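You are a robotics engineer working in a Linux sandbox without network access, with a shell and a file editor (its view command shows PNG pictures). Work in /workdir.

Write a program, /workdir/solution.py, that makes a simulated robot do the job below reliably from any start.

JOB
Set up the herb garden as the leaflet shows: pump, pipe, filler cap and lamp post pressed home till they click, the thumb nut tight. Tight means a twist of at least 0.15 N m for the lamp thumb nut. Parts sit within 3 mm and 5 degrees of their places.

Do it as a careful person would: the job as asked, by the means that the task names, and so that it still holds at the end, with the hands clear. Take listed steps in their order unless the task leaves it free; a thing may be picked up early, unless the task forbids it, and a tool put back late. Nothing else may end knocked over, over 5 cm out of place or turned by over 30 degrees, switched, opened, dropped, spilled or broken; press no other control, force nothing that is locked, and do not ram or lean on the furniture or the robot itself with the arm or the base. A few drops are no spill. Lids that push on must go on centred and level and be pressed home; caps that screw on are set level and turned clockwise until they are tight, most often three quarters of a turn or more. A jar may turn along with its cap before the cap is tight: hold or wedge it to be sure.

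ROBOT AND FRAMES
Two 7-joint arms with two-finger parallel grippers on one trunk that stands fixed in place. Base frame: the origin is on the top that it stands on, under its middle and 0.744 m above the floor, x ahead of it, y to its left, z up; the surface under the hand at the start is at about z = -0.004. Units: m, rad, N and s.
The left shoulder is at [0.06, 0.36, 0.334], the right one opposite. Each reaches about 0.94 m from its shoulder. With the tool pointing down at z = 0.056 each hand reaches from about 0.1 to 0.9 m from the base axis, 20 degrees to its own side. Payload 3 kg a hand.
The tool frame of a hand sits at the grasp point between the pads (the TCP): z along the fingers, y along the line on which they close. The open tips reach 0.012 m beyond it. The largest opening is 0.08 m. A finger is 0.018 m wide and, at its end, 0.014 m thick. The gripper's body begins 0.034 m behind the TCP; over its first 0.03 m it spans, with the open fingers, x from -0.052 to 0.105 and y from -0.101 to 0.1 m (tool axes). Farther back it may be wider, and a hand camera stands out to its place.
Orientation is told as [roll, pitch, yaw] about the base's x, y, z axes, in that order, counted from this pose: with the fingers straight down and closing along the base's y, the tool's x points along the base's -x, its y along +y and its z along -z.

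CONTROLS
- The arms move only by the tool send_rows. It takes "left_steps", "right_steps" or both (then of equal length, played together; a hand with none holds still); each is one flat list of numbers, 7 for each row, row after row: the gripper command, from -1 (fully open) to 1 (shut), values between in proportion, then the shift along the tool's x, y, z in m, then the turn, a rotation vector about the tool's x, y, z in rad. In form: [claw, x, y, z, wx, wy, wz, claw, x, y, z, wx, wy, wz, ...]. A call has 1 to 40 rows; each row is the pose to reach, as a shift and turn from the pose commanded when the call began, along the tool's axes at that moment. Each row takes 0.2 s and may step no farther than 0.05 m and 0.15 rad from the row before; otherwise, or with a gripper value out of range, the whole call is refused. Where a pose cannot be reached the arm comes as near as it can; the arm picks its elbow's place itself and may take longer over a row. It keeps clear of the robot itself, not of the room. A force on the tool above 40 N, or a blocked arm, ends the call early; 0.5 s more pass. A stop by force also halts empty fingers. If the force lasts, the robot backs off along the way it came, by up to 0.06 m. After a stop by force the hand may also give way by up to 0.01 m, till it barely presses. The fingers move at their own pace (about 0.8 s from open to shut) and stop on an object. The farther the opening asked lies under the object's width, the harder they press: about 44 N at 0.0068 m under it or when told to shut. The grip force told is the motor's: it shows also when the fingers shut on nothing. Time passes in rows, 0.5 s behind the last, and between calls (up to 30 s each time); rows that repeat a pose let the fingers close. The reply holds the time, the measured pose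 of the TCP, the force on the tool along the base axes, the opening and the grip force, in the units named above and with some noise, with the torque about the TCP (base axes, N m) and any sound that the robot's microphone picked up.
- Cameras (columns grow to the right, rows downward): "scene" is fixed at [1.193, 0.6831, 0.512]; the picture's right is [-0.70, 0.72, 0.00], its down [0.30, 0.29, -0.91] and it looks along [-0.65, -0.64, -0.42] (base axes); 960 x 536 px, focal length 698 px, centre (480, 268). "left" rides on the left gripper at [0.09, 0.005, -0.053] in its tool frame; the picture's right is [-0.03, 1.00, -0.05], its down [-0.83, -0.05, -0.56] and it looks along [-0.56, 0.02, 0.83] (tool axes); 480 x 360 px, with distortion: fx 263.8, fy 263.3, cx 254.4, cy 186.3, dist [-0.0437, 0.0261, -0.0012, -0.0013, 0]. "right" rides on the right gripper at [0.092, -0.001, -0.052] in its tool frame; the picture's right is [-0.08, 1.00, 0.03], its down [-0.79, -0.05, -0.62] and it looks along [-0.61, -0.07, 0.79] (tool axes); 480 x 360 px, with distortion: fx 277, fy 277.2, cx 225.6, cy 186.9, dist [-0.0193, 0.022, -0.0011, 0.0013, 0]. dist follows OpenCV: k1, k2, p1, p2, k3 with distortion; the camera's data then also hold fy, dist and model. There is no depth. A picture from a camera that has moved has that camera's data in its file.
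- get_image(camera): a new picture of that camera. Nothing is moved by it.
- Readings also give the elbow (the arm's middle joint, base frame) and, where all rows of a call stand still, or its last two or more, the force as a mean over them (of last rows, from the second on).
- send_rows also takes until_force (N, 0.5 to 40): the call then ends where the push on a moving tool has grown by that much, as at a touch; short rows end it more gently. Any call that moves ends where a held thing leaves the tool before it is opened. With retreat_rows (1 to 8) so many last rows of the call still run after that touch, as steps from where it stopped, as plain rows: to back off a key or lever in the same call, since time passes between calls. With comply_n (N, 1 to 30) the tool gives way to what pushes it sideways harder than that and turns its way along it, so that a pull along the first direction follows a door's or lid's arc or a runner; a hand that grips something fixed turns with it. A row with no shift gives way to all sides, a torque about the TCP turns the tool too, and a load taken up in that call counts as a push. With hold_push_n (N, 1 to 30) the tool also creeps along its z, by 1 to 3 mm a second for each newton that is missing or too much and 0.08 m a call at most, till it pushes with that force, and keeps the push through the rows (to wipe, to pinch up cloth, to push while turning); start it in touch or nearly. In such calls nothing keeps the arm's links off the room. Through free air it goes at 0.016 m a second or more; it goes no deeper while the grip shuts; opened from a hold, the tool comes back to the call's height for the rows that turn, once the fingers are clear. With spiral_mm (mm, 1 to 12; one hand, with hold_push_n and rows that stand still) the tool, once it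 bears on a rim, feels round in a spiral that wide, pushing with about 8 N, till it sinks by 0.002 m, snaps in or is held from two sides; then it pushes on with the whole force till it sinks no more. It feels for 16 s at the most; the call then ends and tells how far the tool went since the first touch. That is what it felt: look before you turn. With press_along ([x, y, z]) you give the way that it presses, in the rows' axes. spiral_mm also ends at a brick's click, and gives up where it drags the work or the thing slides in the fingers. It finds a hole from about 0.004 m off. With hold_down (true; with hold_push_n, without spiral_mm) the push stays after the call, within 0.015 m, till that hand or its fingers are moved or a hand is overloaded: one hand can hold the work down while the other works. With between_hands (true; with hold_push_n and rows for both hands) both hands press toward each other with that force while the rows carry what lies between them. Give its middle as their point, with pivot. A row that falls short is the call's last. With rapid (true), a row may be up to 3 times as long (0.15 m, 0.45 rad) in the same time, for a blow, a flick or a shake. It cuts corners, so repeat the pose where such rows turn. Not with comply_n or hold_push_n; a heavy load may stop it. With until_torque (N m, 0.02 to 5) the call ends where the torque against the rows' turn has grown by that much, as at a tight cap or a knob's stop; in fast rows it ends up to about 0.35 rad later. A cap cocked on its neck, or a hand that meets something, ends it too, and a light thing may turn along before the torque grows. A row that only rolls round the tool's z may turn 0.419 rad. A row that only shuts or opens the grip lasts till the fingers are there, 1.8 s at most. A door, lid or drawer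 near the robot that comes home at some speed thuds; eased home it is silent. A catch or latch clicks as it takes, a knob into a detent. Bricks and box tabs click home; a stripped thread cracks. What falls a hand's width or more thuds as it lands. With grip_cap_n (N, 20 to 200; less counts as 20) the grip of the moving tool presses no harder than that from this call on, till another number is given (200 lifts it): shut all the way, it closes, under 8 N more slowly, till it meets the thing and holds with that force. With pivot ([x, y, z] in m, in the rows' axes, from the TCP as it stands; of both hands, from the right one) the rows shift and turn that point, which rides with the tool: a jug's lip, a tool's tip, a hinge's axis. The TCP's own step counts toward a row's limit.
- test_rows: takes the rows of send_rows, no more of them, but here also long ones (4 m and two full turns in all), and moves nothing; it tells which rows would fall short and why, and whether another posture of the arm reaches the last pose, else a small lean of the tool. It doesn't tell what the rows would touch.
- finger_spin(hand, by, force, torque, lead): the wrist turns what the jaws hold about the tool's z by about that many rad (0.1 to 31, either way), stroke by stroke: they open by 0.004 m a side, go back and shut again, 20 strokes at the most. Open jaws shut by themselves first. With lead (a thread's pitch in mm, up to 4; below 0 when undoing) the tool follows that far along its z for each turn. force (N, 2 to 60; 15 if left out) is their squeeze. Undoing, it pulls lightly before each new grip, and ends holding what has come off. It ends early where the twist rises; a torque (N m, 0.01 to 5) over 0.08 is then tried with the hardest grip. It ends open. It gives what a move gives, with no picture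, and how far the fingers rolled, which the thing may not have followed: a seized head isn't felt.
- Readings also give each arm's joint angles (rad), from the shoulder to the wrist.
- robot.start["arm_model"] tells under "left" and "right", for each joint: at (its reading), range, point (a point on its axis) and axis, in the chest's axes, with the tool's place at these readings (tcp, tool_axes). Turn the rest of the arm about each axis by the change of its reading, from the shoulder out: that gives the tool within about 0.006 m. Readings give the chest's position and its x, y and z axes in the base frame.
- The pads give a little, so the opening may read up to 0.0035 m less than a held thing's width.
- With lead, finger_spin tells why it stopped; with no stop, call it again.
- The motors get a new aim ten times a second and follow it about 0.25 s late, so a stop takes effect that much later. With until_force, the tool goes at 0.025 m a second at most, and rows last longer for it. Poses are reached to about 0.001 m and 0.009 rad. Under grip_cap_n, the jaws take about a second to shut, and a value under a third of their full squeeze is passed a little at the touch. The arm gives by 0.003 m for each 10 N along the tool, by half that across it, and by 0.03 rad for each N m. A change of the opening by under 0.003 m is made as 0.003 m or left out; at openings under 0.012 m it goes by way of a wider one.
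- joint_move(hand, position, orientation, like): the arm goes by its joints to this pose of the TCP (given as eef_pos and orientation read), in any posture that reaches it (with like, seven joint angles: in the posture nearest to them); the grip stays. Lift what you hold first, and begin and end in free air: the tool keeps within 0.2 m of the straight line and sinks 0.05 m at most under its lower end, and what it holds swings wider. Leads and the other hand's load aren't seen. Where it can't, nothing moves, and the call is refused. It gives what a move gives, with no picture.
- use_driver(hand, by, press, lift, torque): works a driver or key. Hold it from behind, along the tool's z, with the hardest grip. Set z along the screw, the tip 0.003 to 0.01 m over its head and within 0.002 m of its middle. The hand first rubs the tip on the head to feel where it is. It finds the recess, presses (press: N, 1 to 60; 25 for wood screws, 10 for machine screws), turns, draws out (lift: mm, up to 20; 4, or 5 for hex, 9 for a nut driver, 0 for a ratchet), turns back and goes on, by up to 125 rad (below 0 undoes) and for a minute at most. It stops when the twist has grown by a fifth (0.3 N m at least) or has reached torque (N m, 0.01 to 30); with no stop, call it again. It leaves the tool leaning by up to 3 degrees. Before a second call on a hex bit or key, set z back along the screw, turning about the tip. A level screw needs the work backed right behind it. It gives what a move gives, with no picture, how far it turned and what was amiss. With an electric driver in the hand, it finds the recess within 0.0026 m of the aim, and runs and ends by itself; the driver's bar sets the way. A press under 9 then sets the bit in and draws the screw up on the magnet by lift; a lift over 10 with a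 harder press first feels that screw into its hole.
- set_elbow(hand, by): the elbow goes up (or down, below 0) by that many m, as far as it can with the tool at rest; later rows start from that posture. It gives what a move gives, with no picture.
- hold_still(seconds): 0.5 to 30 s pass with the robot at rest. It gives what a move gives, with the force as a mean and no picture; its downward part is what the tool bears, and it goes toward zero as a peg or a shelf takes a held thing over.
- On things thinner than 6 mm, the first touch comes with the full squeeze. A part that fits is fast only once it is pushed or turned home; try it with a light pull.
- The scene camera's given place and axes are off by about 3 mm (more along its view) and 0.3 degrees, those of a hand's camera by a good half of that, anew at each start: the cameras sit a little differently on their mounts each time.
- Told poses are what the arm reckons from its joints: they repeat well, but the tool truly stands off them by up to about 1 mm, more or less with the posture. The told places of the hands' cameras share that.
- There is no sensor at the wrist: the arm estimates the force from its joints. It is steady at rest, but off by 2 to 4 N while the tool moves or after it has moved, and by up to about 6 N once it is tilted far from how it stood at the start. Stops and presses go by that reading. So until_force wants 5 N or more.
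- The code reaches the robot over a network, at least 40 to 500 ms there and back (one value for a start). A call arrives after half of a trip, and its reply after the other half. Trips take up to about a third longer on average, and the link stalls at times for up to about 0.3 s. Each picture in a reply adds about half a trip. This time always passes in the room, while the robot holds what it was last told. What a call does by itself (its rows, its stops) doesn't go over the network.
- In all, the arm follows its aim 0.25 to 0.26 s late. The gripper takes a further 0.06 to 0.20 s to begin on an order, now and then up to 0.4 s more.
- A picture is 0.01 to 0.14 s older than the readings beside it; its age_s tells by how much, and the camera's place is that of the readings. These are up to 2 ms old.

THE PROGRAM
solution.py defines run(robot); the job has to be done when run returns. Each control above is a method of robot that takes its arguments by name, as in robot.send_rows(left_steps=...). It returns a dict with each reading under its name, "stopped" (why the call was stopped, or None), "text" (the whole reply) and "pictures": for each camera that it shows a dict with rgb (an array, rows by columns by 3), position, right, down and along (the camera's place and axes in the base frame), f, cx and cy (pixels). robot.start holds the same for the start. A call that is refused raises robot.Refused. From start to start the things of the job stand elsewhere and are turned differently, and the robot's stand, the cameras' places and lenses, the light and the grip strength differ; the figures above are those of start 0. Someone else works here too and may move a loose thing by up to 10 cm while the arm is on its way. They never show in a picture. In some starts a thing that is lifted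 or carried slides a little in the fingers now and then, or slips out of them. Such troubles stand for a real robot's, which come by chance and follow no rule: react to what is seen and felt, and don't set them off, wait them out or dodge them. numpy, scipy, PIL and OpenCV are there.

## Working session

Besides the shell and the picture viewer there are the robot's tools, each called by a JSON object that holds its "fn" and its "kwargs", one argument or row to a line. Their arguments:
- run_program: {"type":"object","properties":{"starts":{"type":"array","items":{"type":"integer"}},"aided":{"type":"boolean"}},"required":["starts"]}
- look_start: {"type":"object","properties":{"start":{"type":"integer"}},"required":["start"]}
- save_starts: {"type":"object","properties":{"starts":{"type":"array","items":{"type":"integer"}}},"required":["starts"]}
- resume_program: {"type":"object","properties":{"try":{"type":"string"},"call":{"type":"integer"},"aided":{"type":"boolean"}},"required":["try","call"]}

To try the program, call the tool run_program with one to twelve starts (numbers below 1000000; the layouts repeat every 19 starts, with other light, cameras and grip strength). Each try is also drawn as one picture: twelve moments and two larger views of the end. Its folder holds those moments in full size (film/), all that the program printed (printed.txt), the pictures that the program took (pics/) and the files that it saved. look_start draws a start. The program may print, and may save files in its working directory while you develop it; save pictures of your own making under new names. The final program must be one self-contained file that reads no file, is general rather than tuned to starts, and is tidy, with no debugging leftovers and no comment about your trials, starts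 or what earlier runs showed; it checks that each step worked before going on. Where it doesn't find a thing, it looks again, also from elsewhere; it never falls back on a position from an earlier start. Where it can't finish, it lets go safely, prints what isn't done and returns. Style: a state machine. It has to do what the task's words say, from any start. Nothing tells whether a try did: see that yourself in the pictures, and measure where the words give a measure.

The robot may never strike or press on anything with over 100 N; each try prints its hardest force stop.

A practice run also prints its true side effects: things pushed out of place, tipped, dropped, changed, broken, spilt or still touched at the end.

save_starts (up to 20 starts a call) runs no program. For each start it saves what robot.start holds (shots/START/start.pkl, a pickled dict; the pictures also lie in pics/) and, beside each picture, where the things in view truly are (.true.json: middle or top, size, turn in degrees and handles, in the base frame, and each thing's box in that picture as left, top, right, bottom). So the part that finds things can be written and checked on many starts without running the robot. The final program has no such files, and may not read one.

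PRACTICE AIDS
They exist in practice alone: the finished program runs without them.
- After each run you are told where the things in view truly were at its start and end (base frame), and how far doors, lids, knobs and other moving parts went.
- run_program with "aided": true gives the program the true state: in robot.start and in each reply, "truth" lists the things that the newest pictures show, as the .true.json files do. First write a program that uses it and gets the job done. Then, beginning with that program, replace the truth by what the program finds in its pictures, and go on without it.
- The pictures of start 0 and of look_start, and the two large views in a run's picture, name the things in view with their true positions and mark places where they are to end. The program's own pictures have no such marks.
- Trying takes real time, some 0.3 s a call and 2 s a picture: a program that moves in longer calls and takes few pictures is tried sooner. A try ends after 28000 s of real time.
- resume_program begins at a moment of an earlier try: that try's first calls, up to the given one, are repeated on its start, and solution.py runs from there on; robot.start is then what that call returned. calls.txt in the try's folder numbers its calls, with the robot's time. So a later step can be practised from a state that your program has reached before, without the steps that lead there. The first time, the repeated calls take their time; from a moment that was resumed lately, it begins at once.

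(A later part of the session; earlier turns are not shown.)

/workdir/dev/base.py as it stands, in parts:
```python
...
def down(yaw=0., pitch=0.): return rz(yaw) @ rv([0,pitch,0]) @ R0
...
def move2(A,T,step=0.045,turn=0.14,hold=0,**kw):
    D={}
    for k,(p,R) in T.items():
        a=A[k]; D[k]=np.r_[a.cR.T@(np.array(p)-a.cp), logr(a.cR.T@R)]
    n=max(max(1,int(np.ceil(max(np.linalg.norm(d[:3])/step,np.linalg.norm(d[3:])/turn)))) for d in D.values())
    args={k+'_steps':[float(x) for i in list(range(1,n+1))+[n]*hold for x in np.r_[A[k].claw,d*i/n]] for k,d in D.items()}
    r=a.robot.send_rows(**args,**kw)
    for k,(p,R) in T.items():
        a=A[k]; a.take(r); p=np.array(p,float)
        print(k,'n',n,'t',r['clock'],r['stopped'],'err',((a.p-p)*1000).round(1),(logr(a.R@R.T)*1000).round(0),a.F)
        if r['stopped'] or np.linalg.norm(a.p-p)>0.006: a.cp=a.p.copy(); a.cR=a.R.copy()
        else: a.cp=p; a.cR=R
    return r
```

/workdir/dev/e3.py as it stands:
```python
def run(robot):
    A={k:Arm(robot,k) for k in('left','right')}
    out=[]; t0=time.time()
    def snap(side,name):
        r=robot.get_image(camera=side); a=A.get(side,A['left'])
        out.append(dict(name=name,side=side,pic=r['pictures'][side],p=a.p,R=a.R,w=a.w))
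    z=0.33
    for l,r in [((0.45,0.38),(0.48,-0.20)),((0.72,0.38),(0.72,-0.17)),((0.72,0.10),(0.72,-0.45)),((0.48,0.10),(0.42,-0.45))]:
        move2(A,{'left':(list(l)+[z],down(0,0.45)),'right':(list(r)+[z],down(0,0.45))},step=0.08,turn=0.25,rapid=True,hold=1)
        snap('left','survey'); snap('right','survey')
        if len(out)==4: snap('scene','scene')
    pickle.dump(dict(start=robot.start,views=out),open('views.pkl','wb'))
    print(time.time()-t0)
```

{"fn": "run_program", "kwargs": {
  "starts": [0,1,2,3,4,5,6,7,8,9,10,11],
  "aided": true
}}

```text
start 0: the program ran to its end; ended at 10 s after 13 calls; force stops 0; side effects: none; picture: runs/005_start0/film.png
truly, at the start (base frame, m): herb garden tank middle [0.446, 0.039, 0.038], turned -81.0 degrees; planting deck middle [0.511, -0.349, 0.015], turned 2.0 degrees; net pot middle [0.626, -0.209, 0.026], turned -99.0 degrees; seed plug middle [0.609, -0.155, 0.031]; sprouting dome middle [0.636, -0.079, 0.02], turned 59.0 degrees; net pot middle [0.461, -0.246, 0.026], turned -8.0 degrees; seed plug middle [0.522, -0.172, 0.031]; sprouting dome middle [0.383, -0.234, 0.019], turned 83.0 degrees; net pot middle [0.56, -0.221, 0.026], turned 150.0 degrees; seed plug middle [0.48, -0.154, 0.031]; sprouting dome middle [0.642, -0.015, 0.02], turned 128.0 degrees; net pot middle [0.68, 0.13, 0.026], turned -18.0 degrees; seed plug middle [0.239, -0.25, 0.027]; sprouting dome middle [0.659, 0.055, 0.02], turned -171.0 degrees; water gauge middle [0.684, 0.265, 0.039], turned -168.0 degrees; grow lamp middle [0.501, 0.406, 0.011], turned 177.0 degrees
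truly, at the end (base frame, m): herb garden tank middle [0.446, 0.039, 0.038], turned -81.0 degrees; planting deck middle [0.511, -0.349, 0.015], turned 2.0 degrees; net pot middle [0.626, -0.209, 0.026], turned -99.0 degrees; seed plug middle [0.609, -0.155, 0.031]; sprouting dome middle [0.636, -0.079, 0.02], turned 59.0 degrees; net pot middle [0.461, -0.246, 0.026], turned -8.0 degrees; seed plug middle [0.522, -0.172, 0.031]; sprouting dome middle [0.383, -0.234, 0.019], turned 83.0 degrees; net pot middle [0.56, -0.221, 0.026], turned 150.0 degrees; seed plug middle [0.48, -0.154, 0.031]; sprouting dome middle [0.642, -0.015, 0.02], turned 128.0 degrees; net pot middle [0.68, 0.13, 0.026], turned -18.0 degrees; seed plug middle [0.239, -0.25, 0.027]; sprouting dome middle [0.659, 0.055, 0.02], turned -171.0 degrees; water gauge middle [0.684, 0.265, 0.039], turned -168.0 degrees; grow lamp middle [0.501, 0.406, 0.011], turned 177.0 degrees
left n 2 t 1.2 None err [0.5 0.  0.5] [ 2. -1. -3.] [-0.8 -1.5 -3.5]
right n 2 t 1.2 None err [-0.3  0.3  0.2] [-1. -3.  0.] [-1.   0.9 -1.1]
left n 4 t 3.8 None err [-0.1 -0.4  0. ] [ 4. -1. -4.] [-2.2 -0.8 -2.2]
right n 4 t 3.8 None err [-8.2 -0.9 -0.4] [-1. -1. -2.] [-1.3  0.5 -0.6]
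left n 4 t 6.7 None err [ -1.3 104.1  -0.8] [-0. -0. -2.] [-0.9 -3.2 -3.4]
right n 4 t 6.7 None err [-2.4 69.6  0. ] [ 2. -1.  1.] [-1.6  0.3 -0.1]
left n 4 t 9.8 None err [-0.3 -0.5  0.2] [-0. -1. -2.] [ 0.   0.1 -2.2]
right n 4 t 9.8 None err [ 0.1 -0.1 -0.6] [ 2. -1.  2.] [-1.6  0.3 -1. ]
16.594624757766724

start 1: the program ran to its end; ended at 10 s after 13 calls; force stops 0; side effects: none; picture: runs/005_start1/film.png
truly, at the start (base frame, m): herb garden tank middle [0.443, -0.021, 0.039], turned 84.0 degrees; planting deck middle [0.485, -0.399, 0.016], turned -10.0 degrees; net pot middle [0.555, -0.297, 0.027], turned 43.0 degrees; seed plug middle [0.455, -0.23, 0.033]; sprouting dome middle [0.614, -0.317, 0.021], turned -177.0 degrees; net pot middle [0.629, -0.086, 0.027], turned 68.0 degrees; seed plug middle [0.612, -0.252, 0.033]; sprouting dome middle [0.594, -0.145, 0.021], turned -58.0 degrees; net pot middle [0.641, -0.024, 0.027], turned 29.0 degrees; seed plug middle [0.503, -0.243, 0.033]; sprouting dome middle [0.465, -0.294, 0.021], turned 172.0 degrees; net pot middle [0.637, 0.048, 0.027], turned -5.0 degrees; seed plug middle [0.301, -0.188, 0.029]; sprouting dome middle [0.301, -0.258, 0.017], turned -86.0 degrees; water gauge middle [0.716, 0.138, 0.04], turned 2.0 degrees; grow lamp middle [0.56, 0.33, 0.013], turned 167.0 degrees
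truly, at the end (base frame, m): herb garden tank middle [0.443, -0.021, 0.039], turned 84.0 degrees; planting deck middle [0.485, -0.399, 0.016], turned -10.0 degrees; net pot middle [0.555, -0.297, 0.027], turned 43.0 degrees; seed plug middle [0.455, -0.23, 0.033]; sprouting dome middle [0.614, -0.317, 0.021], turned -177.0 degrees; net pot middle [0.629, -0.086, 0.027], turned 68.0 degrees; seed plug middle [0.612, -0.252, 0.033]; sprouting dome middle [0.594, -0.145, 0.021], turned -58.0 degrees; net pot middle [0.641, -0.024, 0.027], turned 29.0 degrees; seed plug middle [0.503, -0.243, 0.033]; sprouting dome middle [0.465, -0.294, 0.021], turned 172.0 degrees; net pot middle [0.637, 0.048, 0.027], turned -5.0 degrees; seed plug middle [0.301, -0.188, 0.029]; sprouting dome middle [0.301, -0.258, 0.017], turned -86.0 degrees; water gauge middle [0.716, 0.138, 0.04], turned 2.0 degrees; grow lamp middle [0.56, 0.33, 0.013], turned 167.0 degrees
left n 3 t 1.6 None err [-0.6  0.1  0.5] [-2. -2.  1.] [-0.6  0.2  0.1]
right n 3 t 1.6 None err [-0.3 -0.3  0.6] [ 2. -2.  1.] [ 0.3 -1.5  1.1]
left n 4 t 3.9 None err [ 0.3 -0.2 -0.2] [-2. -2.  1.] [-0.3  0.7  1.2]
right n 4 t 3.9 None err [-7.8 -1.1 -0.5] [ 2. -3.  1.] [ 2.1  0.8 -1.7]
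left n 4 t 6.5 None err [ -1.2 105.3  -0.4] [-4. -0.  2.] [-0.7  0.4 -0.1]
right n 4 t 6.5 None err [-3.3 68.9  0.7] [ 2. -2.  1.] [0.1 0.5 0.1]
left n 4 t 9.4 None err [-0.4 -0.1 -0.1] [ 6. -0. -3.] [-0.3  0.6 -0.9]
right n 4 t 9.4 None err [-0.1  1.   0.8] [0. 4. 0.] [ 1.5 -0.9  0.1]
13.884707689285278

start 2: the program ran to its end; ended at 13 s after 13 calls; force stops 0; side effects: none; picture: runs/005_start2/film.png
truly, at the start (base frame, m): herb garden tank middle [0.491, -0.118, 0.032], turned 87.0 degrees; planting deck middle [0.551, -0.501, 0.012], turned -12.0 degrees; net pot middle [0.675, -0.184, 0.022], turned -20.0 degrees; seed plug middle [0.7, -0.342, 0.026]; sprouting dome middle [0.689, -0.396, 0.016], turned -142.0 degrees; net pot middle [0.542, -0.384, 0.022], turned 25.0 degrees; seed plug middle [0.608, -0.321, 0.026]; sprouting dome middle [0.687, -0.118, 0.016], turned -177.0 degrees; net pot middle [0.632, -0.237, 0.022], turned -52.0 degrees; seed plug middle [0.524, -0.334, 0.026]; sprouting dome middle [0.606, -0.379, 0.016], turned -95.0 degrees; net pot middle [0.732, -0.05, 0.022], turned 90.0 degrees; seed plug middle [0.418, -0.358, 0.026]; sprouting dome middle [0.35, -0.415, 0.012], turned 88.0 degrees; water gauge middle [0.713, 0.134, 0.033], turned -54.0 degrees; grow lamp middle [0.555, 0.231, 0.008], turned 172.0 degrees
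truly, at the end (base frame, m): herb garden tank middle [0.491, -0.118, 0.032], turned 87.0 degrees; planting deck middle [0.551, -0.501, 0.012], turned -12.0 degrees; net pot middle [0.675, -0.184, 0.022], turned -20.0 degrees; seed plug middle [0.7, -0.342, 0.026]; sprouting dome middle [0.689, -0.396, 0.016], turned -142.0 degrees; net pot middle [0.542, -0.384, 0.022], turned 25.0 degrees; seed plug middle [0.608, -0.321, 0.026]; sprouting dome middle [0.687, -0.118, 0.016], turned -177.0 degrees; net pot middle [0.632, -0.237, 0.022], turned -52.0 degrees; seed plug middle [0.524, -0.334, 0.026]; sprouting dome middle [0.606, -0.379, 0.016], turned -95.0 degrees; net pot middle [0.732, -0.05, 0.022], turned 90.0 degrees; seed plug middle [0.418, -0.358, 0.026]; sprouting dome middle [0.35, -0.415, 0.012], turned 88.0 degrees; water gauge middle [0.713, 0.134, 0.033], turned -54.0 degrees; grow lamp middle [0.555, 0.231, 0.008], turned 172.0 degrees
left n 4 t 1.7 None err [-0.2  0.4 -0.4] [-4. -4.  7.] [0.6 0.5 1.4]
right n 4 t 1.7 None err [-0.3  0.6  0.1] [-4.  4.  4.] [ 0.1 -0.7  1.7]
left n 4 t 4.8 None err [-0.3  0.3 -0.4] [ 0. -3.  5.] [-1.8  0.8  0.2]
right n 4 t 4.8 None err [-9.5 -0.8  0.4] [-2. -0.  1.] [-0.9 -0.8  0.9]
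left n 4 t 8.3 None err [ -1.6 103.9  -0.3] [-2.  0. -1.] [-0.3  1.4  0.1]
right n 4 t 8.3 None err [-2.4 69.7 -0.4] [-2.  2.  1.] [-0.2  0.3  0.4]
left n 4 t 12.2 None err [ 0.  -0.5 -0.6] [ 4. -3. -2.] [ 0.9  0.9 -0.3]
right n 4 t 12.2 None err [ 0.4 -0.1 -1.7] [ 3. -5.  2.] [-0.8 -1.1  0.2]
16.284297227859497

start 3: the program ran to its end; ended at 10 s after 13 calls; force stops 0; side effects: none; picture: runs/005_start3/film.png
truly, at the start (base frame, m): herb garden tank middle [0.383, -0.024, 0.034], turned 100.0 degrees; planting deck middle [0.462, -0.432, 0.013], turned 6.0 degrees; net pot middle [0.614, -0.163, 0.023], turned -139.0 degrees; seed plug middle [0.667, 0.175, 0.028]; sprouting dome middle [0.626, -0.025, 0.017], turned 169.0 degrees; net pot middle [0.527, -0.328, 0.023], turned 53.0 degrees; seed plug middle [0.516, -0.279, 0.028]; sprouting dome middle [0.345, -0.328, 0.017], turned 125.0 degrees; net pot middle [0.61, -0.33, 0.023], turned -32.0 degrees; seed plug middle [0.445, -0.274, 0.028]; sprouting dome middle [0.427, -0.321, 0.017], turned -80.0 degrees; net pot middle [0.607, 0.035, 0.023], turned 104.0 degrees; seed plug middle [0.31, -0.195, 0.024]; sprouting dome middle [0.627, -0.088, 0.017], turned -109.0 degrees; water gauge middle [0.546, -0.254, 0.035], turned -18.0 degrees; grow lamp middle [0.501, 0.322, 0.009], turned 178.0 degrees
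truly, at the end (base frame, m): herb garden tank middle [0.383, -0.024, 0.034], turned 100.0 degrees; planting deck middle [0.462, -0.432, 0.013], turned 6.0 degrees; net pot middle [0.614, -0.163, 0.023], turned -139.0 degrees; seed plug middle [0.667, 0.175, 0.028]; sprouting dome middle [0.626, -0.025, 0.017], turned 169.0 degrees; net pot middle [0.527, -0.328, 0.023], turned 53.0 degrees; seed plug middle [0.516, -0.279, 0.028]; sprouting dome middle [0.345, -0.328, 0.017], turned 125.0 degrees; net pot middle [0.61, -0.33, 0.023], turned -32.0 degrees; seed plug middle [0.445, -0.274, 0.028]; sprouting dome middle [0.427, -0.321, 0.017], turned -80.0 degrees; net pot middle [0.607, 0.035, 0.023], turned 104.0 degrees; seed plug middle [0.31, -0.195, 0.024]; sprouting dome middle [0.627, -0.088, 0.017], turned -109.0 degrees; water gauge middle [0.546, -0.254, 0.035], turned -18.0 degrees; grow lamp middle [0.501, 0.322, 0.009], turned 178.0 degrees
left n 3 t 1.4 None err [-0.5 -0.4  0.9] [ 0. -2.  3.] [ 1.4 -0.3  0.8]
right n 3 t 1.4 None err [0.  0.3 0.4] [ 0. -0.  2.] [-0.2  1.   0.7]
left n 4 t 3.9 None err [-0.4  0.   0.2] [5. 0. 4.] [ 0.7 -0.5  1.2]
right n 4 t 3.9 None err [-9.  -0.7 -0.5] [-3. -1.  3.] [0.  1.1 1.6]
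left n 4 t 6.5 None err [-1.400e+00  1.053e+02 -1.000e-01] [5. 0. 2.] [ 1.3 -0.6  1.3]
right n 4 t 6.5 None err [-3.2 68.6  0.5] [-0. -1. -3.] [0.1 0.7 1.5]
left n 4 t 9.7 None err [0.  0.8 0. ] [-5.  0.  3.] [3. 0. 0.]
right n 4 t 9.7 None err [-0.1  0.9 -0.3] [ 2. -1. -4.] [1.6 0.3 0.1]
14.443076848983765

start 4: the program ran to its end; ended at 14 s after 13 calls; force stops 0; side effects: none; picture: runs/005_start4/film.png
truly, at the start (base frame, m): herb garden tank middle [0.393, -0.02, 0.032], turned 74.0 degrees; planting deck middle [0.419, -0.422, 0.012], turned 157.0 degrees; net pot middle [0.517, -0.193, 0.021], turned -105.0 degrees; seed plug middle [0.57, -0.289, 0.026]; sprouting dome middle [0.565, -0.121, 0.016], turned -128.0 degrees; net pot middle [0.535, -0.36, 0.022], turned -177.0 degrees; seed plug middle [0.444, -0.288, 0.026]; sprouting dome middle [0.474, -0.331, 0.016], turned -78.0 degrees; net pot middle [0.559, -0.059, 0.021], turned -26.0 degrees; seed plug middle [0.425, -0.255, 0.026]; sprouting dome middle [0.39, -0.311, 0.016], turned -124.0 degrees; net pot middle [0.32, -0.276, 0.022], turned 128.0 degrees; seed plug middle [0.284, -0.181, 0.022]; sprouting dome middle [0.589, 0.002, 0.016], turned 57.0 degrees; water gauge middle [0.666, 0.116, 0.032], turned -171.0 degrees; grow lamp middle [0.549, 0.296, 0.008], turned 171.0 degrees
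truly, at the end (base frame, m): herb garden tank middle [0.393, -0.02, 0.032], turned 74.0 degrees; planting deck middle [0.419, -0.422, 0.012], turned 157.0 degrees; net pot middle [0.517, -0.193, 0.021], turned -105.0 degrees; seed plug middle [0.57, -0.289, 0.026]; sprouting dome middle [0.565, -0.121, 0.016], turned -128.0 degrees; net pot middle [0.535, -0.36, 0.022], turned -177.0 degrees; seed plug middle [0.444, -0.288, 0.026]; sprouting dome middle [0.474, -0.331, 0.016], turned -78.0 degrees; net pot middle [0.559, -0.059, 0.021], turned -26.0 degrees; seed plug middle [0.425, -0.255, 0.026]; sprouting dome middle [0.39, -0.311, 0.016], turned -124.0 degrees; net pot middle [0.32, -0.276, 0.022], turned 128.0 degrees; seed plug middle [0.284, -0.181, 0.022]; sprouting dome middle [0.589, 0.002, 0.016], turned 57.0 degrees; water gauge middle [0.666, 0.116, 0.032], turned -171.0 degrees; grow lamp middle [0.549, 0.296, 0.008], turned 171.0 degrees
left n 2 t 1.3 None err [-0.1 -0.2  0.4] [-2.  0. -1.] [ 2.1 -0.5  0.3]
right n 2 t 1.3 None err [-0.3  0.1  0.4] [-2. -1.  3.] [0.8 1.5 0.6]
left n 4 t 4.7 None err [-0.3 -0.3  0.1] [-2.  2. -1.] [ 1.2  0.3 -0.4]
right n 4 t 4.7 None err [-8.  -1.   0.5] [-2. -5.  2.] [ 2.2  3.6 -0.3]
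left n 4 t 8.8 None err [ -1.6 104.9  -0.4] [ 0.  2. -2.] [ 0.8 -0.8  0.5]
right n 4 t 8.8 None err [-2.8 68.5 -0.8] [-0.  2.  4.] [1.1 2.6 0.3]
left n 4 t 12.8 None err [ 0.4 -0.5 -0.3] [ 4. -7.  5.] [ 2.2 -0.9  0.4]
right n 4 t 12.8 None err [ 0.2  2.5 -0.4] [ 1.  2. -5.] [1.7 2.5 1.9]
16.985435485839844

start 5: the program ran to its end; ended at 11 s after 13 calls; force stops 0; side effects: none; picture: runs/005_start5/film.png
truly, at the start (base frame, m): herb garden tank middle [0.414, -0.008, 0.033], turned 125.0 degrees; planting deck middle [0.55, -0.377, 0.011], turned 8.0 degrees; net pot middle [0.415, -0.293, 0.022], turned -42.0 degrees; seed plug middle [0.567, -0.207, 0.027]; sprouting dome middle [0.645, -0.269, 0.016], turned -6.0 degrees; net pot middle [0.612, -0.034, 0.022], turned -2.0 degrees; seed plug middle [0.603, 0.251, 0.027]; sprouting dome middle [0.557, -0.272, 0.016], turned -80.0 degrees; net pot middle [0.484, -0.28, 0.022], turned 122.0 degrees; seed plug middle [0.476, -0.195, 0.027]; sprouting dome middle [0.609, 0.038, 0.016], turned 3.0 degrees; net pot middle [0.61, 0.123, 0.022], turned 70.0 degrees; seed plug middle [0.244, -0.273, 0.023]; sprouting dome middle [0.619, -0.094, 0.016], turned 96.0 degrees; water gauge middle [0.612, -0.177, 0.034], turned 160.0 degrees; grow lamp middle [0.379, 0.346, 0.008], turned -166.0 degrees
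truly, at the end (base frame, m): herb garden tank middle [0.414, -0.008, 0.033], turned 125.0 degrees; planting deck middle [0.55, -0.377, 0.011], turned 8.0 degrees; net pot middle [0.415, -0.293, 0.022], turned -42.0 degrees; seed plug middle [0.567, -0.207, 0.027]; sprouting dome middle [0.645, -0.269, 0.016], turned -6.0 degrees; net pot middle [0.612, -0.034, 0.022], turned -2.0 degrees; seed plug middle [0.603, 0.251, 0.027]; sprouting dome middle [0.557, -0.272, 0.016], turned -80.0 degrees; net pot middle [0.484, -0.28, 0.022], turned 122.0 degrees; seed plug middle [0.476, -0.195, 0.027]; sprouting dome middle [0.609, 0.038, 0.016], turned 3.0 degrees; net pot middle [0.61, 0.123, 0.022], turned 70.0 degrees; seed plug middle [0.244, -0.273, 0.023]; sprouting dome middle [0.619, -0.094, 0.016], turned 96.0 degrees; water gauge middle [0.612, -0.177, 0.034], turned 160.0 degrees; grow lamp middle [0.379, 0.346, 0.008], turned -166.0 degrees
left n 3 t 1.4 None err [-0.2  0.4  0.2] [-5. -3. -2.] [-0.1  1.7 -1.4]
right n 3 t 1.4 None err [-0.4 -0.5  0.3] [ 1. -2. -2.] [-0.9  0.2 -0.8]
left n 4 t 4.3 None err [-0.1  0.  -0.2] [-4. -1. -2.] [-1.2  2.1 -1.1]
right n 4 t 4.3 None err [-7.9 -1.7 -0.3] [ 1. -2. -2.] [-0.9  2.5  0.2]
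left n 4 t 7.3 None err [ -0.8 104.2  -0.6] [-4. -1. -2.] [-0.9  2.9 -2.3]
right n 4 t 7.3 None err [-2.7 69.3  0.6] [ 1. -2. -2.] [-1.5  2.2 -1.3]
left n 4 t 10.6 None err [-0.8 -0.4 -0.2] [ 4. -2.  5.] [-1.3  1.4 -1. ]
right n 4 t 10.6 None err [ 1.2 -0.1  1.1] [-2.  4.  6.] [-2.2  1.8 -1.1]
15.437288045883179

start 6: the program ran to its end; ended at 13 s after 13 calls; force stops 0; side effects: none; picture: runs/005_start6/film.png
truly, at the start (base frame, m): herb garden tank middle [0.386, -0.034, 0.028], turned 85.0 degrees; planting deck middle [0.417, -0.412, 0.008], turned -14.0 degrees; net pot middle [0.599, 0.038, 0.018], turned 150.0 degrees; seed plug middle [0.591, 0.195, 0.022]; sprouting dome middle [0.554, -0.185, 0.012], turned 83.0 degrees; net pot middle [0.389, -0.305, 0.018], turned -79.0 degrees; seed plug middle [0.449, -0.267, 0.023]; sprouting dome middle [0.577, -0.1, 0.012], turned -162.0 degrees; net pot middle [0.311, -0.284, 0.018], turned 135.0 degrees; seed plug middle [0.388, -0.238, 0.023]; sprouting dome middle [0.589, -0.021, 0.012], turned 61.0 degrees; net pot middle [0.484, -0.305, 0.018], turned -59.0 degrees; seed plug middle [0.228, -0.254, 0.018]; sprouting dome middle [0.54, -0.344, 0.012], turned 164.0 degrees; water gauge middle [0.586, -0.271, 0.029], turned -22.0 degrees; grow lamp middle [0.509, 0.289, 0.004], turned 177.0 degrees
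truly, at the end (base frame, m): herb garden tank middle [0.386, -0.034, 0.028], turned 85.0 degrees; planting deck middle [0.417, -0.412, 0.008], turned -14.0 degrees; net pot middle [0.599, 0.038, 0.018], turned 150.0 degrees; seed plug middle [0.591, 0.195, 0.022]; sprouting dome middle [0.554, -0.185, 0.012], turned 83.0 degrees; net pot middle [0.389, -0.305, 0.018], turned -79.0 degrees; seed plug middle [0.449, -0.267, 0.023]; sprouting dome middle [0.577, -0.1, 0.012], turned -162.0 degrees; net pot middle [0.311, -0.284, 0.018], turned 135.0 degrees; seed plug middle [0.388, -0.238, 0.023]; sprouting dome middle [0.589, -0.021, 0.012], turned 61.0 degrees; net pot middle [0.484, -0.305, 0.018], turned -59.0 degrees; seed plug middle [0.228, -0.254, 0.018]; sprouting dome middle [0.54, -0.344, 0.012], turned 164.0 degrees; water gauge middle [0.586, -0.271, 0.029], turned -22.0 degrees; grow lamp middle [0.509, 0.289, 0.004], turned 177.0 degrees
left n 4 t 1.6 None err [ 0.4  0.2 -0.3] [-2. -2. -1.] [-0.7  1.5  0.9]
right n 4 t 1.6 None err [ 0.2 -0.2  0. ] [-2. -3. -1.] [ 0.1  1.6 -0.4]
left n 4 t 4.4 None err [0.  0.  0.6] [-0. -2. -2.] [-0.1  2.3  0.1]
right n 4 t 4.4 None err [-8.1 -1.6  0.8] [-0. -5. -3.] [-0.9 -0.3  0. ]
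left n 4 t 8.2 None err [ -1.3 104.4  -0.5] [-2.  0. -1.] [0.1 2.  1.3]
right n 4 t 8.2 None err [-1.9 69.4 -1.5] [0. 0. 0.] [-2.1  1.9 -0.2]
left n 4 t 12.2 None err [-0.1 -1.1  0.3] [0. 2. 0.] [-1.   2.2 -0.2]
right n 4 t 12.2 None err [-0.4 -0.1  1. ] [0. 0. 0.] [-1.   2.1 -0.4]
17.56109094619751

start 7: the program ran to its end; ended at 13 s after 13 calls; force stops 0; side effects: none; picture: runs/005_start7/film.png
truly, at the start (base frame, m): herb garden tank middle [0.548, -0.105, 0.028], turned -96.0 degrees; planting deck middle [0.573, -0.509, 0.008], turned -17.0 degrees; net pot middle [0.691, -0.227, 0.018], turned 163.0 degrees; seed plug middle [0.693, -0.372, 0.022]; sprouting dome middle [0.711, -0.024, 0.012], turned -143.0 degrees; net pot middle [0.484, -0.37, 0.018], turned 11.0 degrees; seed plug middle [0.644, -0.355, 0.022]; sprouting dome middle [0.628, -0.416, 0.012], turned 113.0 degrees; net pot middle [0.688, -0.09, 0.018], turned -176.0 degrees; seed plug middle [0.56, -0.309, 0.022]; sprouting dome middle [0.554, -0.364, 0.012], turned 89.0 degrees; net pot middle [0.713, -0.447, 0.018], turned 158.0 degrees; seed plug middle [0.4, -0.294, 0.019]; sprouting dome middle [0.697, -0.155, 0.012], turned -40.0 degrees; water gauge middle [0.735, 0.065, 0.029], turned -144.0 degrees; grow lamp middle [0.608, 0.233, 0.005], turned 178.0 degrees
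truly, at the end (base frame, m): herb garden tank middle [0.548, -0.105, 0.028], turned -96.0 degrees; planting deck middle [0.573, -0.509, 0.008], turned -17.0 degrees; net pot middle [0.691, -0.227, 0.018], turned 163.0 degrees; seed plug middle [0.693, -0.372, 0.022]; sprouting dome middle [0.711, -0.024, 0.012], turned -143.0 degrees; net pot middle [0.484, -0.37, 0.018], turned 11.0 degrees; seed plug middle [0.644, -0.355, 0.022]; sprouting dome middle [0.628, -0.416, 0.012], turned 113.0 degrees; net pot middle [0.688, -0.09, 0.018], turned -176.0 degrees; seed plug middle [0.56, -0.309, 0.022]; sprouting dome middle [0.554, -0.364, 0.012], turned 89.0 degrees; net pot middle [0.713, -0.447, 0.018], turned 158.0 degrees; seed plug middle [0.4, -0.294, 0.019]; sprouting dome middle [0.697, -0.155, 0.012], turned -40.0 degrees; water gauge middle [0.735, 0.065, 0.029], turned -144.0 degrees; grow lamp middle [0.608, 0.233, 0.005], turned 178.0 degrees
left n 3 t 1.5 None err [ 0.  -0.3 -0.7] [-6. -1. -1.] [0.1 1.5 2.1]
right n 3 t 1.5 None err [ 0.3 -0.2 -0.4] [ 2. -3. -1.] [ 0.  -1.8 -0.4]
left n 4 t 4.4 None err [ 0.3 -0.2 -0.3] [-5. -1. -3.] [1.  0.9 0.7]
right n 4 t 4.4 None err [-8.4 -1.6  0.2] [ 4. -5. -2.] [-1.3 -1.4 -1. ]
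left n 4 t 7.6 None err [ -0.9 103.1  -0.4] [-2. -1.  1.] [-0.2  1.1  0.1]
right n 4 t 7.6 None err [-2.8 69.5  0.8] [0. 7. 0.] [-0.4 -0.9 -1.4]
left n 4 t 11.8 None err [-0.6  0.7 -0.5] [-2. -0.  1.] [1.3 1.6 0.2]
right n 4 t 11.8 None err [ 1.2 -0.1 -1.2] [-5. -3.  0.] [ 0.8 -0.3 -0.9]
18.936529397964478

start 8: the program ran to its end; ended at 10 s after 13 calls; force stops 0; side effects: none; picture: runs/005_start8/film.png
truly, at the start (base frame, m): herb garden tank middle [0.469, -0.134, 0.031], turned 89.0 degrees; planting deck middle [0.464, -0.508, 0.01], turned -13.0 degrees; net pot middle [0.525, -0.405, 0.021], turned 111.0 degrees; seed plug middle [0.612, -0.344, 0.025]; sprouting dome middle [0.649, -0.121, 0.015], turned 166.0 degrees; net pot middle [0.413, -0.387, 0.021], turned 56.0 degrees; seed plug middle [0.477, -0.357, 0.025]; sprouting dome middle [0.645, -0.255, 0.015], turned -59.0 degrees; net pot middle [0.584, -0.417, 0.021], turned 177.0 degrees; seed plug middle [0.44, -0.308, 0.025]; sprouting dome middle [0.638, -0.189, 0.015], turned -121.0 degrees; net pot middle [0.346, -0.385, 0.021], turned -1.0 degrees; seed plug middle [0.319, -0.223, 0.021]; sprouting dome middle [0.64, -0.054, 0.015], turned -76.0 degrees; water gauge middle [0.748, 0.106, 0.028], turned -55.0 degrees; grow lamp middle [0.535, 0.229, 0.007], turned 168.0 degrees
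truly, at the end (base frame, m): herb garden tank middle [0.469, -0.134, 0.031], turned 89.0 degrees; planting deck middle [0.464, -0.508, 0.01], turned -13.0 degrees; net pot middle [0.525, -0.405, 0.021], turned 111.0 degrees; seed plug middle [0.612, -0.344, 0.025]; sprouting dome middle [0.649, -0.121, 0.015], turned 166.0 degrees; net pot middle [0.413, -0.387, 0.021], turned 56.0 degrees; seed plug middle [0.477, -0.357, 0.025]; sprouting dome middle [0.645, -0.255, 0.015], turned -59.0 degrees; net pot middle [0.584, -0.417, 0.021], turned 177.0 degrees; seed plug middle [0.44, -0.308, 0.025]; sprouting dome middle [0.638, -0.189, 0.015], turned -121.0 degrees; net pot middle [0.346, -0.385, 0.021], turned -1.0 degrees; seed plug middle [0.319, -0.223, 0.021]; sprouting dome middle [0.64, -0.054, 0.015], turned -76.0 degrees; water gauge middle [0.748, 0.106, 0.028], turned -55.0 degrees; grow lamp middle [0.535, 0.229, 0.007], turned 168.0 degrees
left n 4 t 1.7 None err [-0.1  0.2 -0.2] [-4.  0. -0.] [-0.7  0.2  0.1]
right n 4 t 1.7 None err [-0.2  0.1 -0.6] [-2. -3. -1.] [ 0.  -2.2 -1.3]
left n 4 t 3.9 None err [-0.3 -0.7  0. ] [-2.  0. -1.] [-2.6  0.8 -0.4]
right n 4 t 3.9 None err [-8.4 -1.6 -0.8] [-2. -1. -1.] [-0.6 -0.7 -1.3]
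left n 4 t 6.9 None err [ -1.8 106.1  -0.9] [-2.  0. -1.] [-1.1 -0.2 -0.4]
right n 4 t 6.9 None err [-2.2 70.7  0. ] [-2. -1. -1.] [-1.7 -1.6 -1.6]
left n 4 t 9.9 None err [ 0.1 -1.1 -0.4] [-2.  0. -1.] [-3.6  0.5  1. ]
right n 4 t 9.9 None err [-0.5 -1.9  0.3] [-2. -1. -2.] [-0.8 -1.3 -2.4]
15.002883434295654

start 9: the program ran to its end; ended at 13 s after 13 calls; force stops 0; side effects: none; picture: runs/005_start9/film.png
truly, at the start (base frame, m): herb garden tank middle [0.465, -0.022, 0.038], turned 93.0 degrees; planting deck middle [0.586, -0.422, 0.017], turned -5.0 degrees; net pot middle [0.57, -0.287, 0.027], turned 88.0 degrees; seed plug middle [0.693, -0.243, 0.032]; sprouting dome middle [0.699, -0.333, 0.021], turned 103.0 degrees; net pot middle [0.679, -0.05, 0.027], turned -78.0 degrees; seed plug middle [0.732, -0.258, 0.032]; sprouting dome middle [0.628, -0.312, 0.021], turned -10.0 degrees; net pot middle [0.654, 0.02, 0.027], turned -49.0 degrees; seed plug middle [0.624, -0.259, 0.032]; sprouting dome middle [0.472, -0.301, 0.021], turned -27.0 degrees; net pot middle [0.628, 0.11, 0.027], turned -54.0 degrees; seed plug middle [0.406, -0.193, 0.028]; sprouting dome middle [0.675, -0.118, 0.021], turned -168.0 degrees; water gauge middle [0.538, 0.229, 0.039], turned 174.0 degrees; grow lamp middle [0.499, 0.324, 0.013], turned -167.0 degrees
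truly, at the end (base frame, m): herb garden tank middle [0.465, -0.022, 0.038], turned 93.0 degrees; planting deck middle [0.586, -0.422, 0.017], turned -5.0 degrees; net pot middle [0.57, -0.287, 0.027], turned 88.0 degrees; seed plug middle [0.693, -0.243, 0.032]; sprouting dome middle [0.699, -0.333, 0.021], turned 103.0 degrees; net pot middle [0.679, -0.05, 0.027], turned -78.0 degrees; seed plug middle [0.732, -0.258, 0.032]; sprouting dome middle [0.628, -0.312, 0.021], turned -10.0 degrees; net pot middle [0.654, 0.02, 0.027], turned -49.0 degrees; seed plug middle [0.624, -0.259, 0.032]; sprouting dome middle [0.472, -0.301, 0.021], turned -27.0 degrees; net pot middle [0.628, 0.11, 0.027], turned -54.0 degrees; seed plug middle [0.406, -0.193, 0.028]; sprouting dome middle [0.675, -0.118, 0.021], turned -168.0 degrees; water gauge middle [0.538, 0.229, 0.039], turned 174.0 degrees; grow lamp middle [0.499, 0.324, 0.013], turned -167.0 degrees
left n 4 t 1.7 None err [-0.1  0.  -0.1] [ 2. -2. -1.] [-1.   0.4  0.1]
right n 4 t 1.7 None err [ 0.2  0.1 -0.1] [ 0.  1. -4.] [-0.3 -0.2 -0.3]
left n 4 t 4.6 None err [0.1 0.  0.6] [ 4. -2.  0.] [-1.   0.5  1.7]
right n 4 t 4.6 None err [-8.1 -1.2 -0.5] [ 2. -1. -4.] [ 0.6 -0.7  1.7]
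left n 4 t 8.1 None err [-1.000e+00  1.055e+02 -1.000e-01] [ 0. -2.  2.] [-0.7  0.8  0.3]
right n 4 t 8.1 None err [-2.1 69.4  0. ] [3. 2. 5.] [ 0.5 -0.4  0.3]
left n 4 t 11.9 None err [-0.6  0.5 -0.3] [ 0. -4.  0.] [-0.4  0.5  0.7]
right n 4 t 11.9 None err [-0.8  1.1  0.1] [-4. -5.  2.] [ 0.8 -0.2  0.8]
18.827011346817017

start 10: the program ran to its end; ended at 11 s after 13 calls; force stops 0; side effects: none; picture: runs/005_start10/film.png
truly, at the start (base frame, m): herb garden tank middle [0.435, -0.045, 0.04], turned 109.0 degrees; planting deck middle [0.611, -0.398, 0.016], turned 11.0 degrees; net pot middle [0.582, 0.291, 0.028], turned 9.0 degrees; seed plug middle [0.701, -0.197, 0.033]; sprouting dome middle [0.685, -0.264, 0.021], turned -56.0 degrees; net pot middle [0.467, -0.324, 0.028], turned 123.0 degrees; seed plug middle [0.596, -0.23, 0.033]; sprouting dome middle [0.553, -0.304, 0.021], turned 18.0 degrees; net pot middle [0.636, 0.044, 0.028], turned -156.0 degrees; seed plug middle [0.517, -0.228, 0.033]; sprouting dome middle [0.691, -0.111, 0.021], turned -9.0 degrees; net pot middle [0.654, 0.113, 0.028], turned -53.0 degrees; seed plug middle [0.474, -0.257, 0.033]; sprouting dome middle [0.691, -0.02, 0.021], turned -6.0 degrees; water gauge middle [0.651, 0.271, 0.041], turned -171.0 degrees; grow lamp middle [0.436, 0.316, 0.013], turned -164.0 degrees
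truly, at the end (base frame, m): herb garden tank middle [0.435, -0.045, 0.04], turned 109.0 degrees; planting deck middle [0.611, -0.398, 0.016], turned 11.0 degrees; net pot middle [0.582, 0.291, 0.028], turned 9.0 degrees; seed plug middle [0.701, -0.197, 0.033]; sprouting dome middle [0.685, -0.264, 0.021], turned -56.0 degrees; net pot middle [0.467, -0.324, 0.028], turned 123.0 degrees; seed plug middle [0.596, -0.23, 0.033]; sprouting dome middle [0.553, -0.304, 0.021], turned 18.0 degrees; net pot middle [0.636, 0.044, 0.028], turned -156.0 degrees; seed plug middle [0.517, -0.228, 0.033]; sprouting dome middle [0.691, -0.111, 0.021], turned -9.0 degrees; net pot middle [0.654, 0.113, 0.028], turned -53.0 degrees; seed plug middle [0.474, -0.257, 0.033]; sprouting dome middle [0.691, -0.02, 0.021], turned -6.0 degrees; water gauge middle [0.651, 0.271, 0.041], turned -171.0 degrees; grow lamp middle [0.436, 0.316, 0.013], turned -164.0 degrees
left n 4 t 1.8 None err [ 0.3 -0.1  0.2] [ 2. -3.  2.] [ 1.3 -0.8  0.4]
right n 4 t 1.8 None err [0.  0.1 0.6] [-2.  0. -1.] [ 0.4 -0.3  0.7]
left n 4 t 4.5 None err [-0.1 -0.4 -0.1] [ 2. -3.  2.] [-0.3  1.6  0. ]
right n 4 t 4.5 None err [-7.9 -1.   0. ] [-0. -3. -3.] [-0.3 -0.4  0.6]
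left n 4 t 7.4 None err [ -1.5 103.1  -0.6] [ 4. -1.  0.] [1.4 2.1 2.3]
right n 4 t 7.4 None err [-1.8 68.2 -0.5] [ 5.  1. -1.] [ 0.5  0.7 -0.7]
left n 4 t 10.6 None err [-0.2  0.8  0.3] [-4. -0.  2.] [1.1 1.7 1.2]
right n 4 t 10.6 None err [-0.3  0.1 -0.1] [-2. -5.  1.] [ 0.1 -1.   1. ]
16.467191219329834

start 11: the program ran to its end; ended at 10 s after 13 calls; force stops 0; side effects: none; picture: runs/005_start11/film.png
truly, at the start (base frame, m): herb garden tank middle [0.482, -0.021, 0.038], turned -86.0 degrees; planting deck middle [0.675, -0.367, 0.017], turned 13.0 degrees; net pot middle [0.73, -0.077, 0.027], turned 109.0 degrees; seed plug middle [0.706, -0.182, 0.032]; sprouting dome middle [0.539, -0.299, 0.021], turned 160.0 degrees; net pot middle [0.592, -0.246, 0.027], turned -69.0 degrees; seed plug middle [0.615, 0.271, 0.032]; sprouting dome middle [0.668, -0.246, 0.021], turned -36.0 degrees; net pot middle [0.678, 0.061, 0.027], turned -113.0 degrees; seed plug middle [0.604, -0.192, 0.032]; sprouting dome middle [0.712, -0.01, 0.021], turned 36.0 degrees; net pot middle [0.761, -0.249, 0.027], turned -91.0 degrees; seed plug middle [0.43, -0.215, 0.028]; sprouting dome middle [0.666, 0.128, 0.021], turned -79.0 degrees; water gauge middle [0.737, -0.157, 0.039], turned 43.0 degrees; grow lamp middle [0.47, 0.357, 0.013], turned -167.0 degrees
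truly, at the end (base frame, m): herb garden tank middle [0.482, -0.021, 0.038], turned -86.0 degrees; planting deck middle [0.675, -0.367, 0.017], turned 13.0 degrees; net pot middle [0.73, -0.077, 0.027], turned 109.0 degrees; seed plug middle [0.706, -0.182, 0.032]; sprouting dome middle [0.539, -0.299, 0.021], turned 160.0 degrees; net pot middle [0.592, -0.246, 0.027], turned -69.0 degrees; seed plug middle [0.615, 0.271, 0.032]; sprouting dome middle [0.668, -0.246, 0.021], turned -36.0 degrees; net pot middle [0.678, 0.061, 0.027], turned -113.0 degrees; seed plug middle [0.604, -0.192, 0.032]; sprouting dome middle [0.712, -0.01, 0.021], turned 36.0 degrees; net pot middle [0.761, -0.249, 0.027], turned -91.0 degrees; seed plug middle [0.43, -0.215, 0.028]; sprouting dome middle [0.666, 0.128, 0.021], turned -79.0 degrees; water gauge middle [0.737, -0.157, 0.039], turned 43.0 degrees; grow lamp middle [0.47, 0.357, 0.013], turned -167.0 degrees
left n 2 t 1.2 None err [0.  0.2 0. ] [-2. -5. -3.] [ 1.1  2.1 -1.5]
right n 2 t 1.2 None err [0.5 0.  0.5] [0. 2. 0.] [ 0.  -0.4  0.2]
left n 4 t 3.7 None err [-0.3  0.1  0.1] [-0. -3. -3.] [-0.3  2.4 -0.7]
right n 4 t 3.7 None err [-9.  -1.1 -0.2] [0. 2. 0.] [ 0.  -0.8  0.5]
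left n 4 t 6.1 None err [ -1.3 105.5   0.5] [-2. -3. -1.] [-1.2  1.6  0.1]
right n 4 t 6.1 None err [-2.  69.1  0.4] [ 0. -1.  3.] [-0.7 -1.1 -0.8]
left n 4 t 9.3 None err [ 0.5 -0.6 -0.8] [ 0. -1.  0.] [ 0.2  1.8 -0.9]
right n 4 t 9.3 None err [-1.2  1.6 -0.4] [-2. -1. -3.] [-0.6  0.5 -0.1]
14.665525197982788
```

```bash
cd /workdir; python3 - <<'EOF'
s=open('dev/e3.py').read()
s=s.replace("[((0.45,0.38),(0.48,-0.20)),((0.72,0.38),(0.72,-0.17)),((0.72,0.10),(0.72,-0.45)),((0.48,0.10),(0.42,-0.45))]","[((0.45,0.38),(0.48,-0.20)),((0.68,0.38),(0.68,-0.17)),((0.68,0.12),(0.68,-0.45)),((0.48,0.10),(0.42,-0.45))]")
s=s.replace("down(0,0.45)","down(0,0.45 if l[0]<0.6 else 0.35)").replace("z=0.33","z=0.31")
open('dev/e3.py','w').write(s)
s=open('dev/base.py').read()
s=s.replace("        print(k,'n',n,","        if np.linalg.norm(a.p-p)>0.003: print(k,'n',n,")
open('dev/base.py','w').write(s)
EOF
cat dev/base.py dev/e3.py > solution.py
```

```text
(no output)
```

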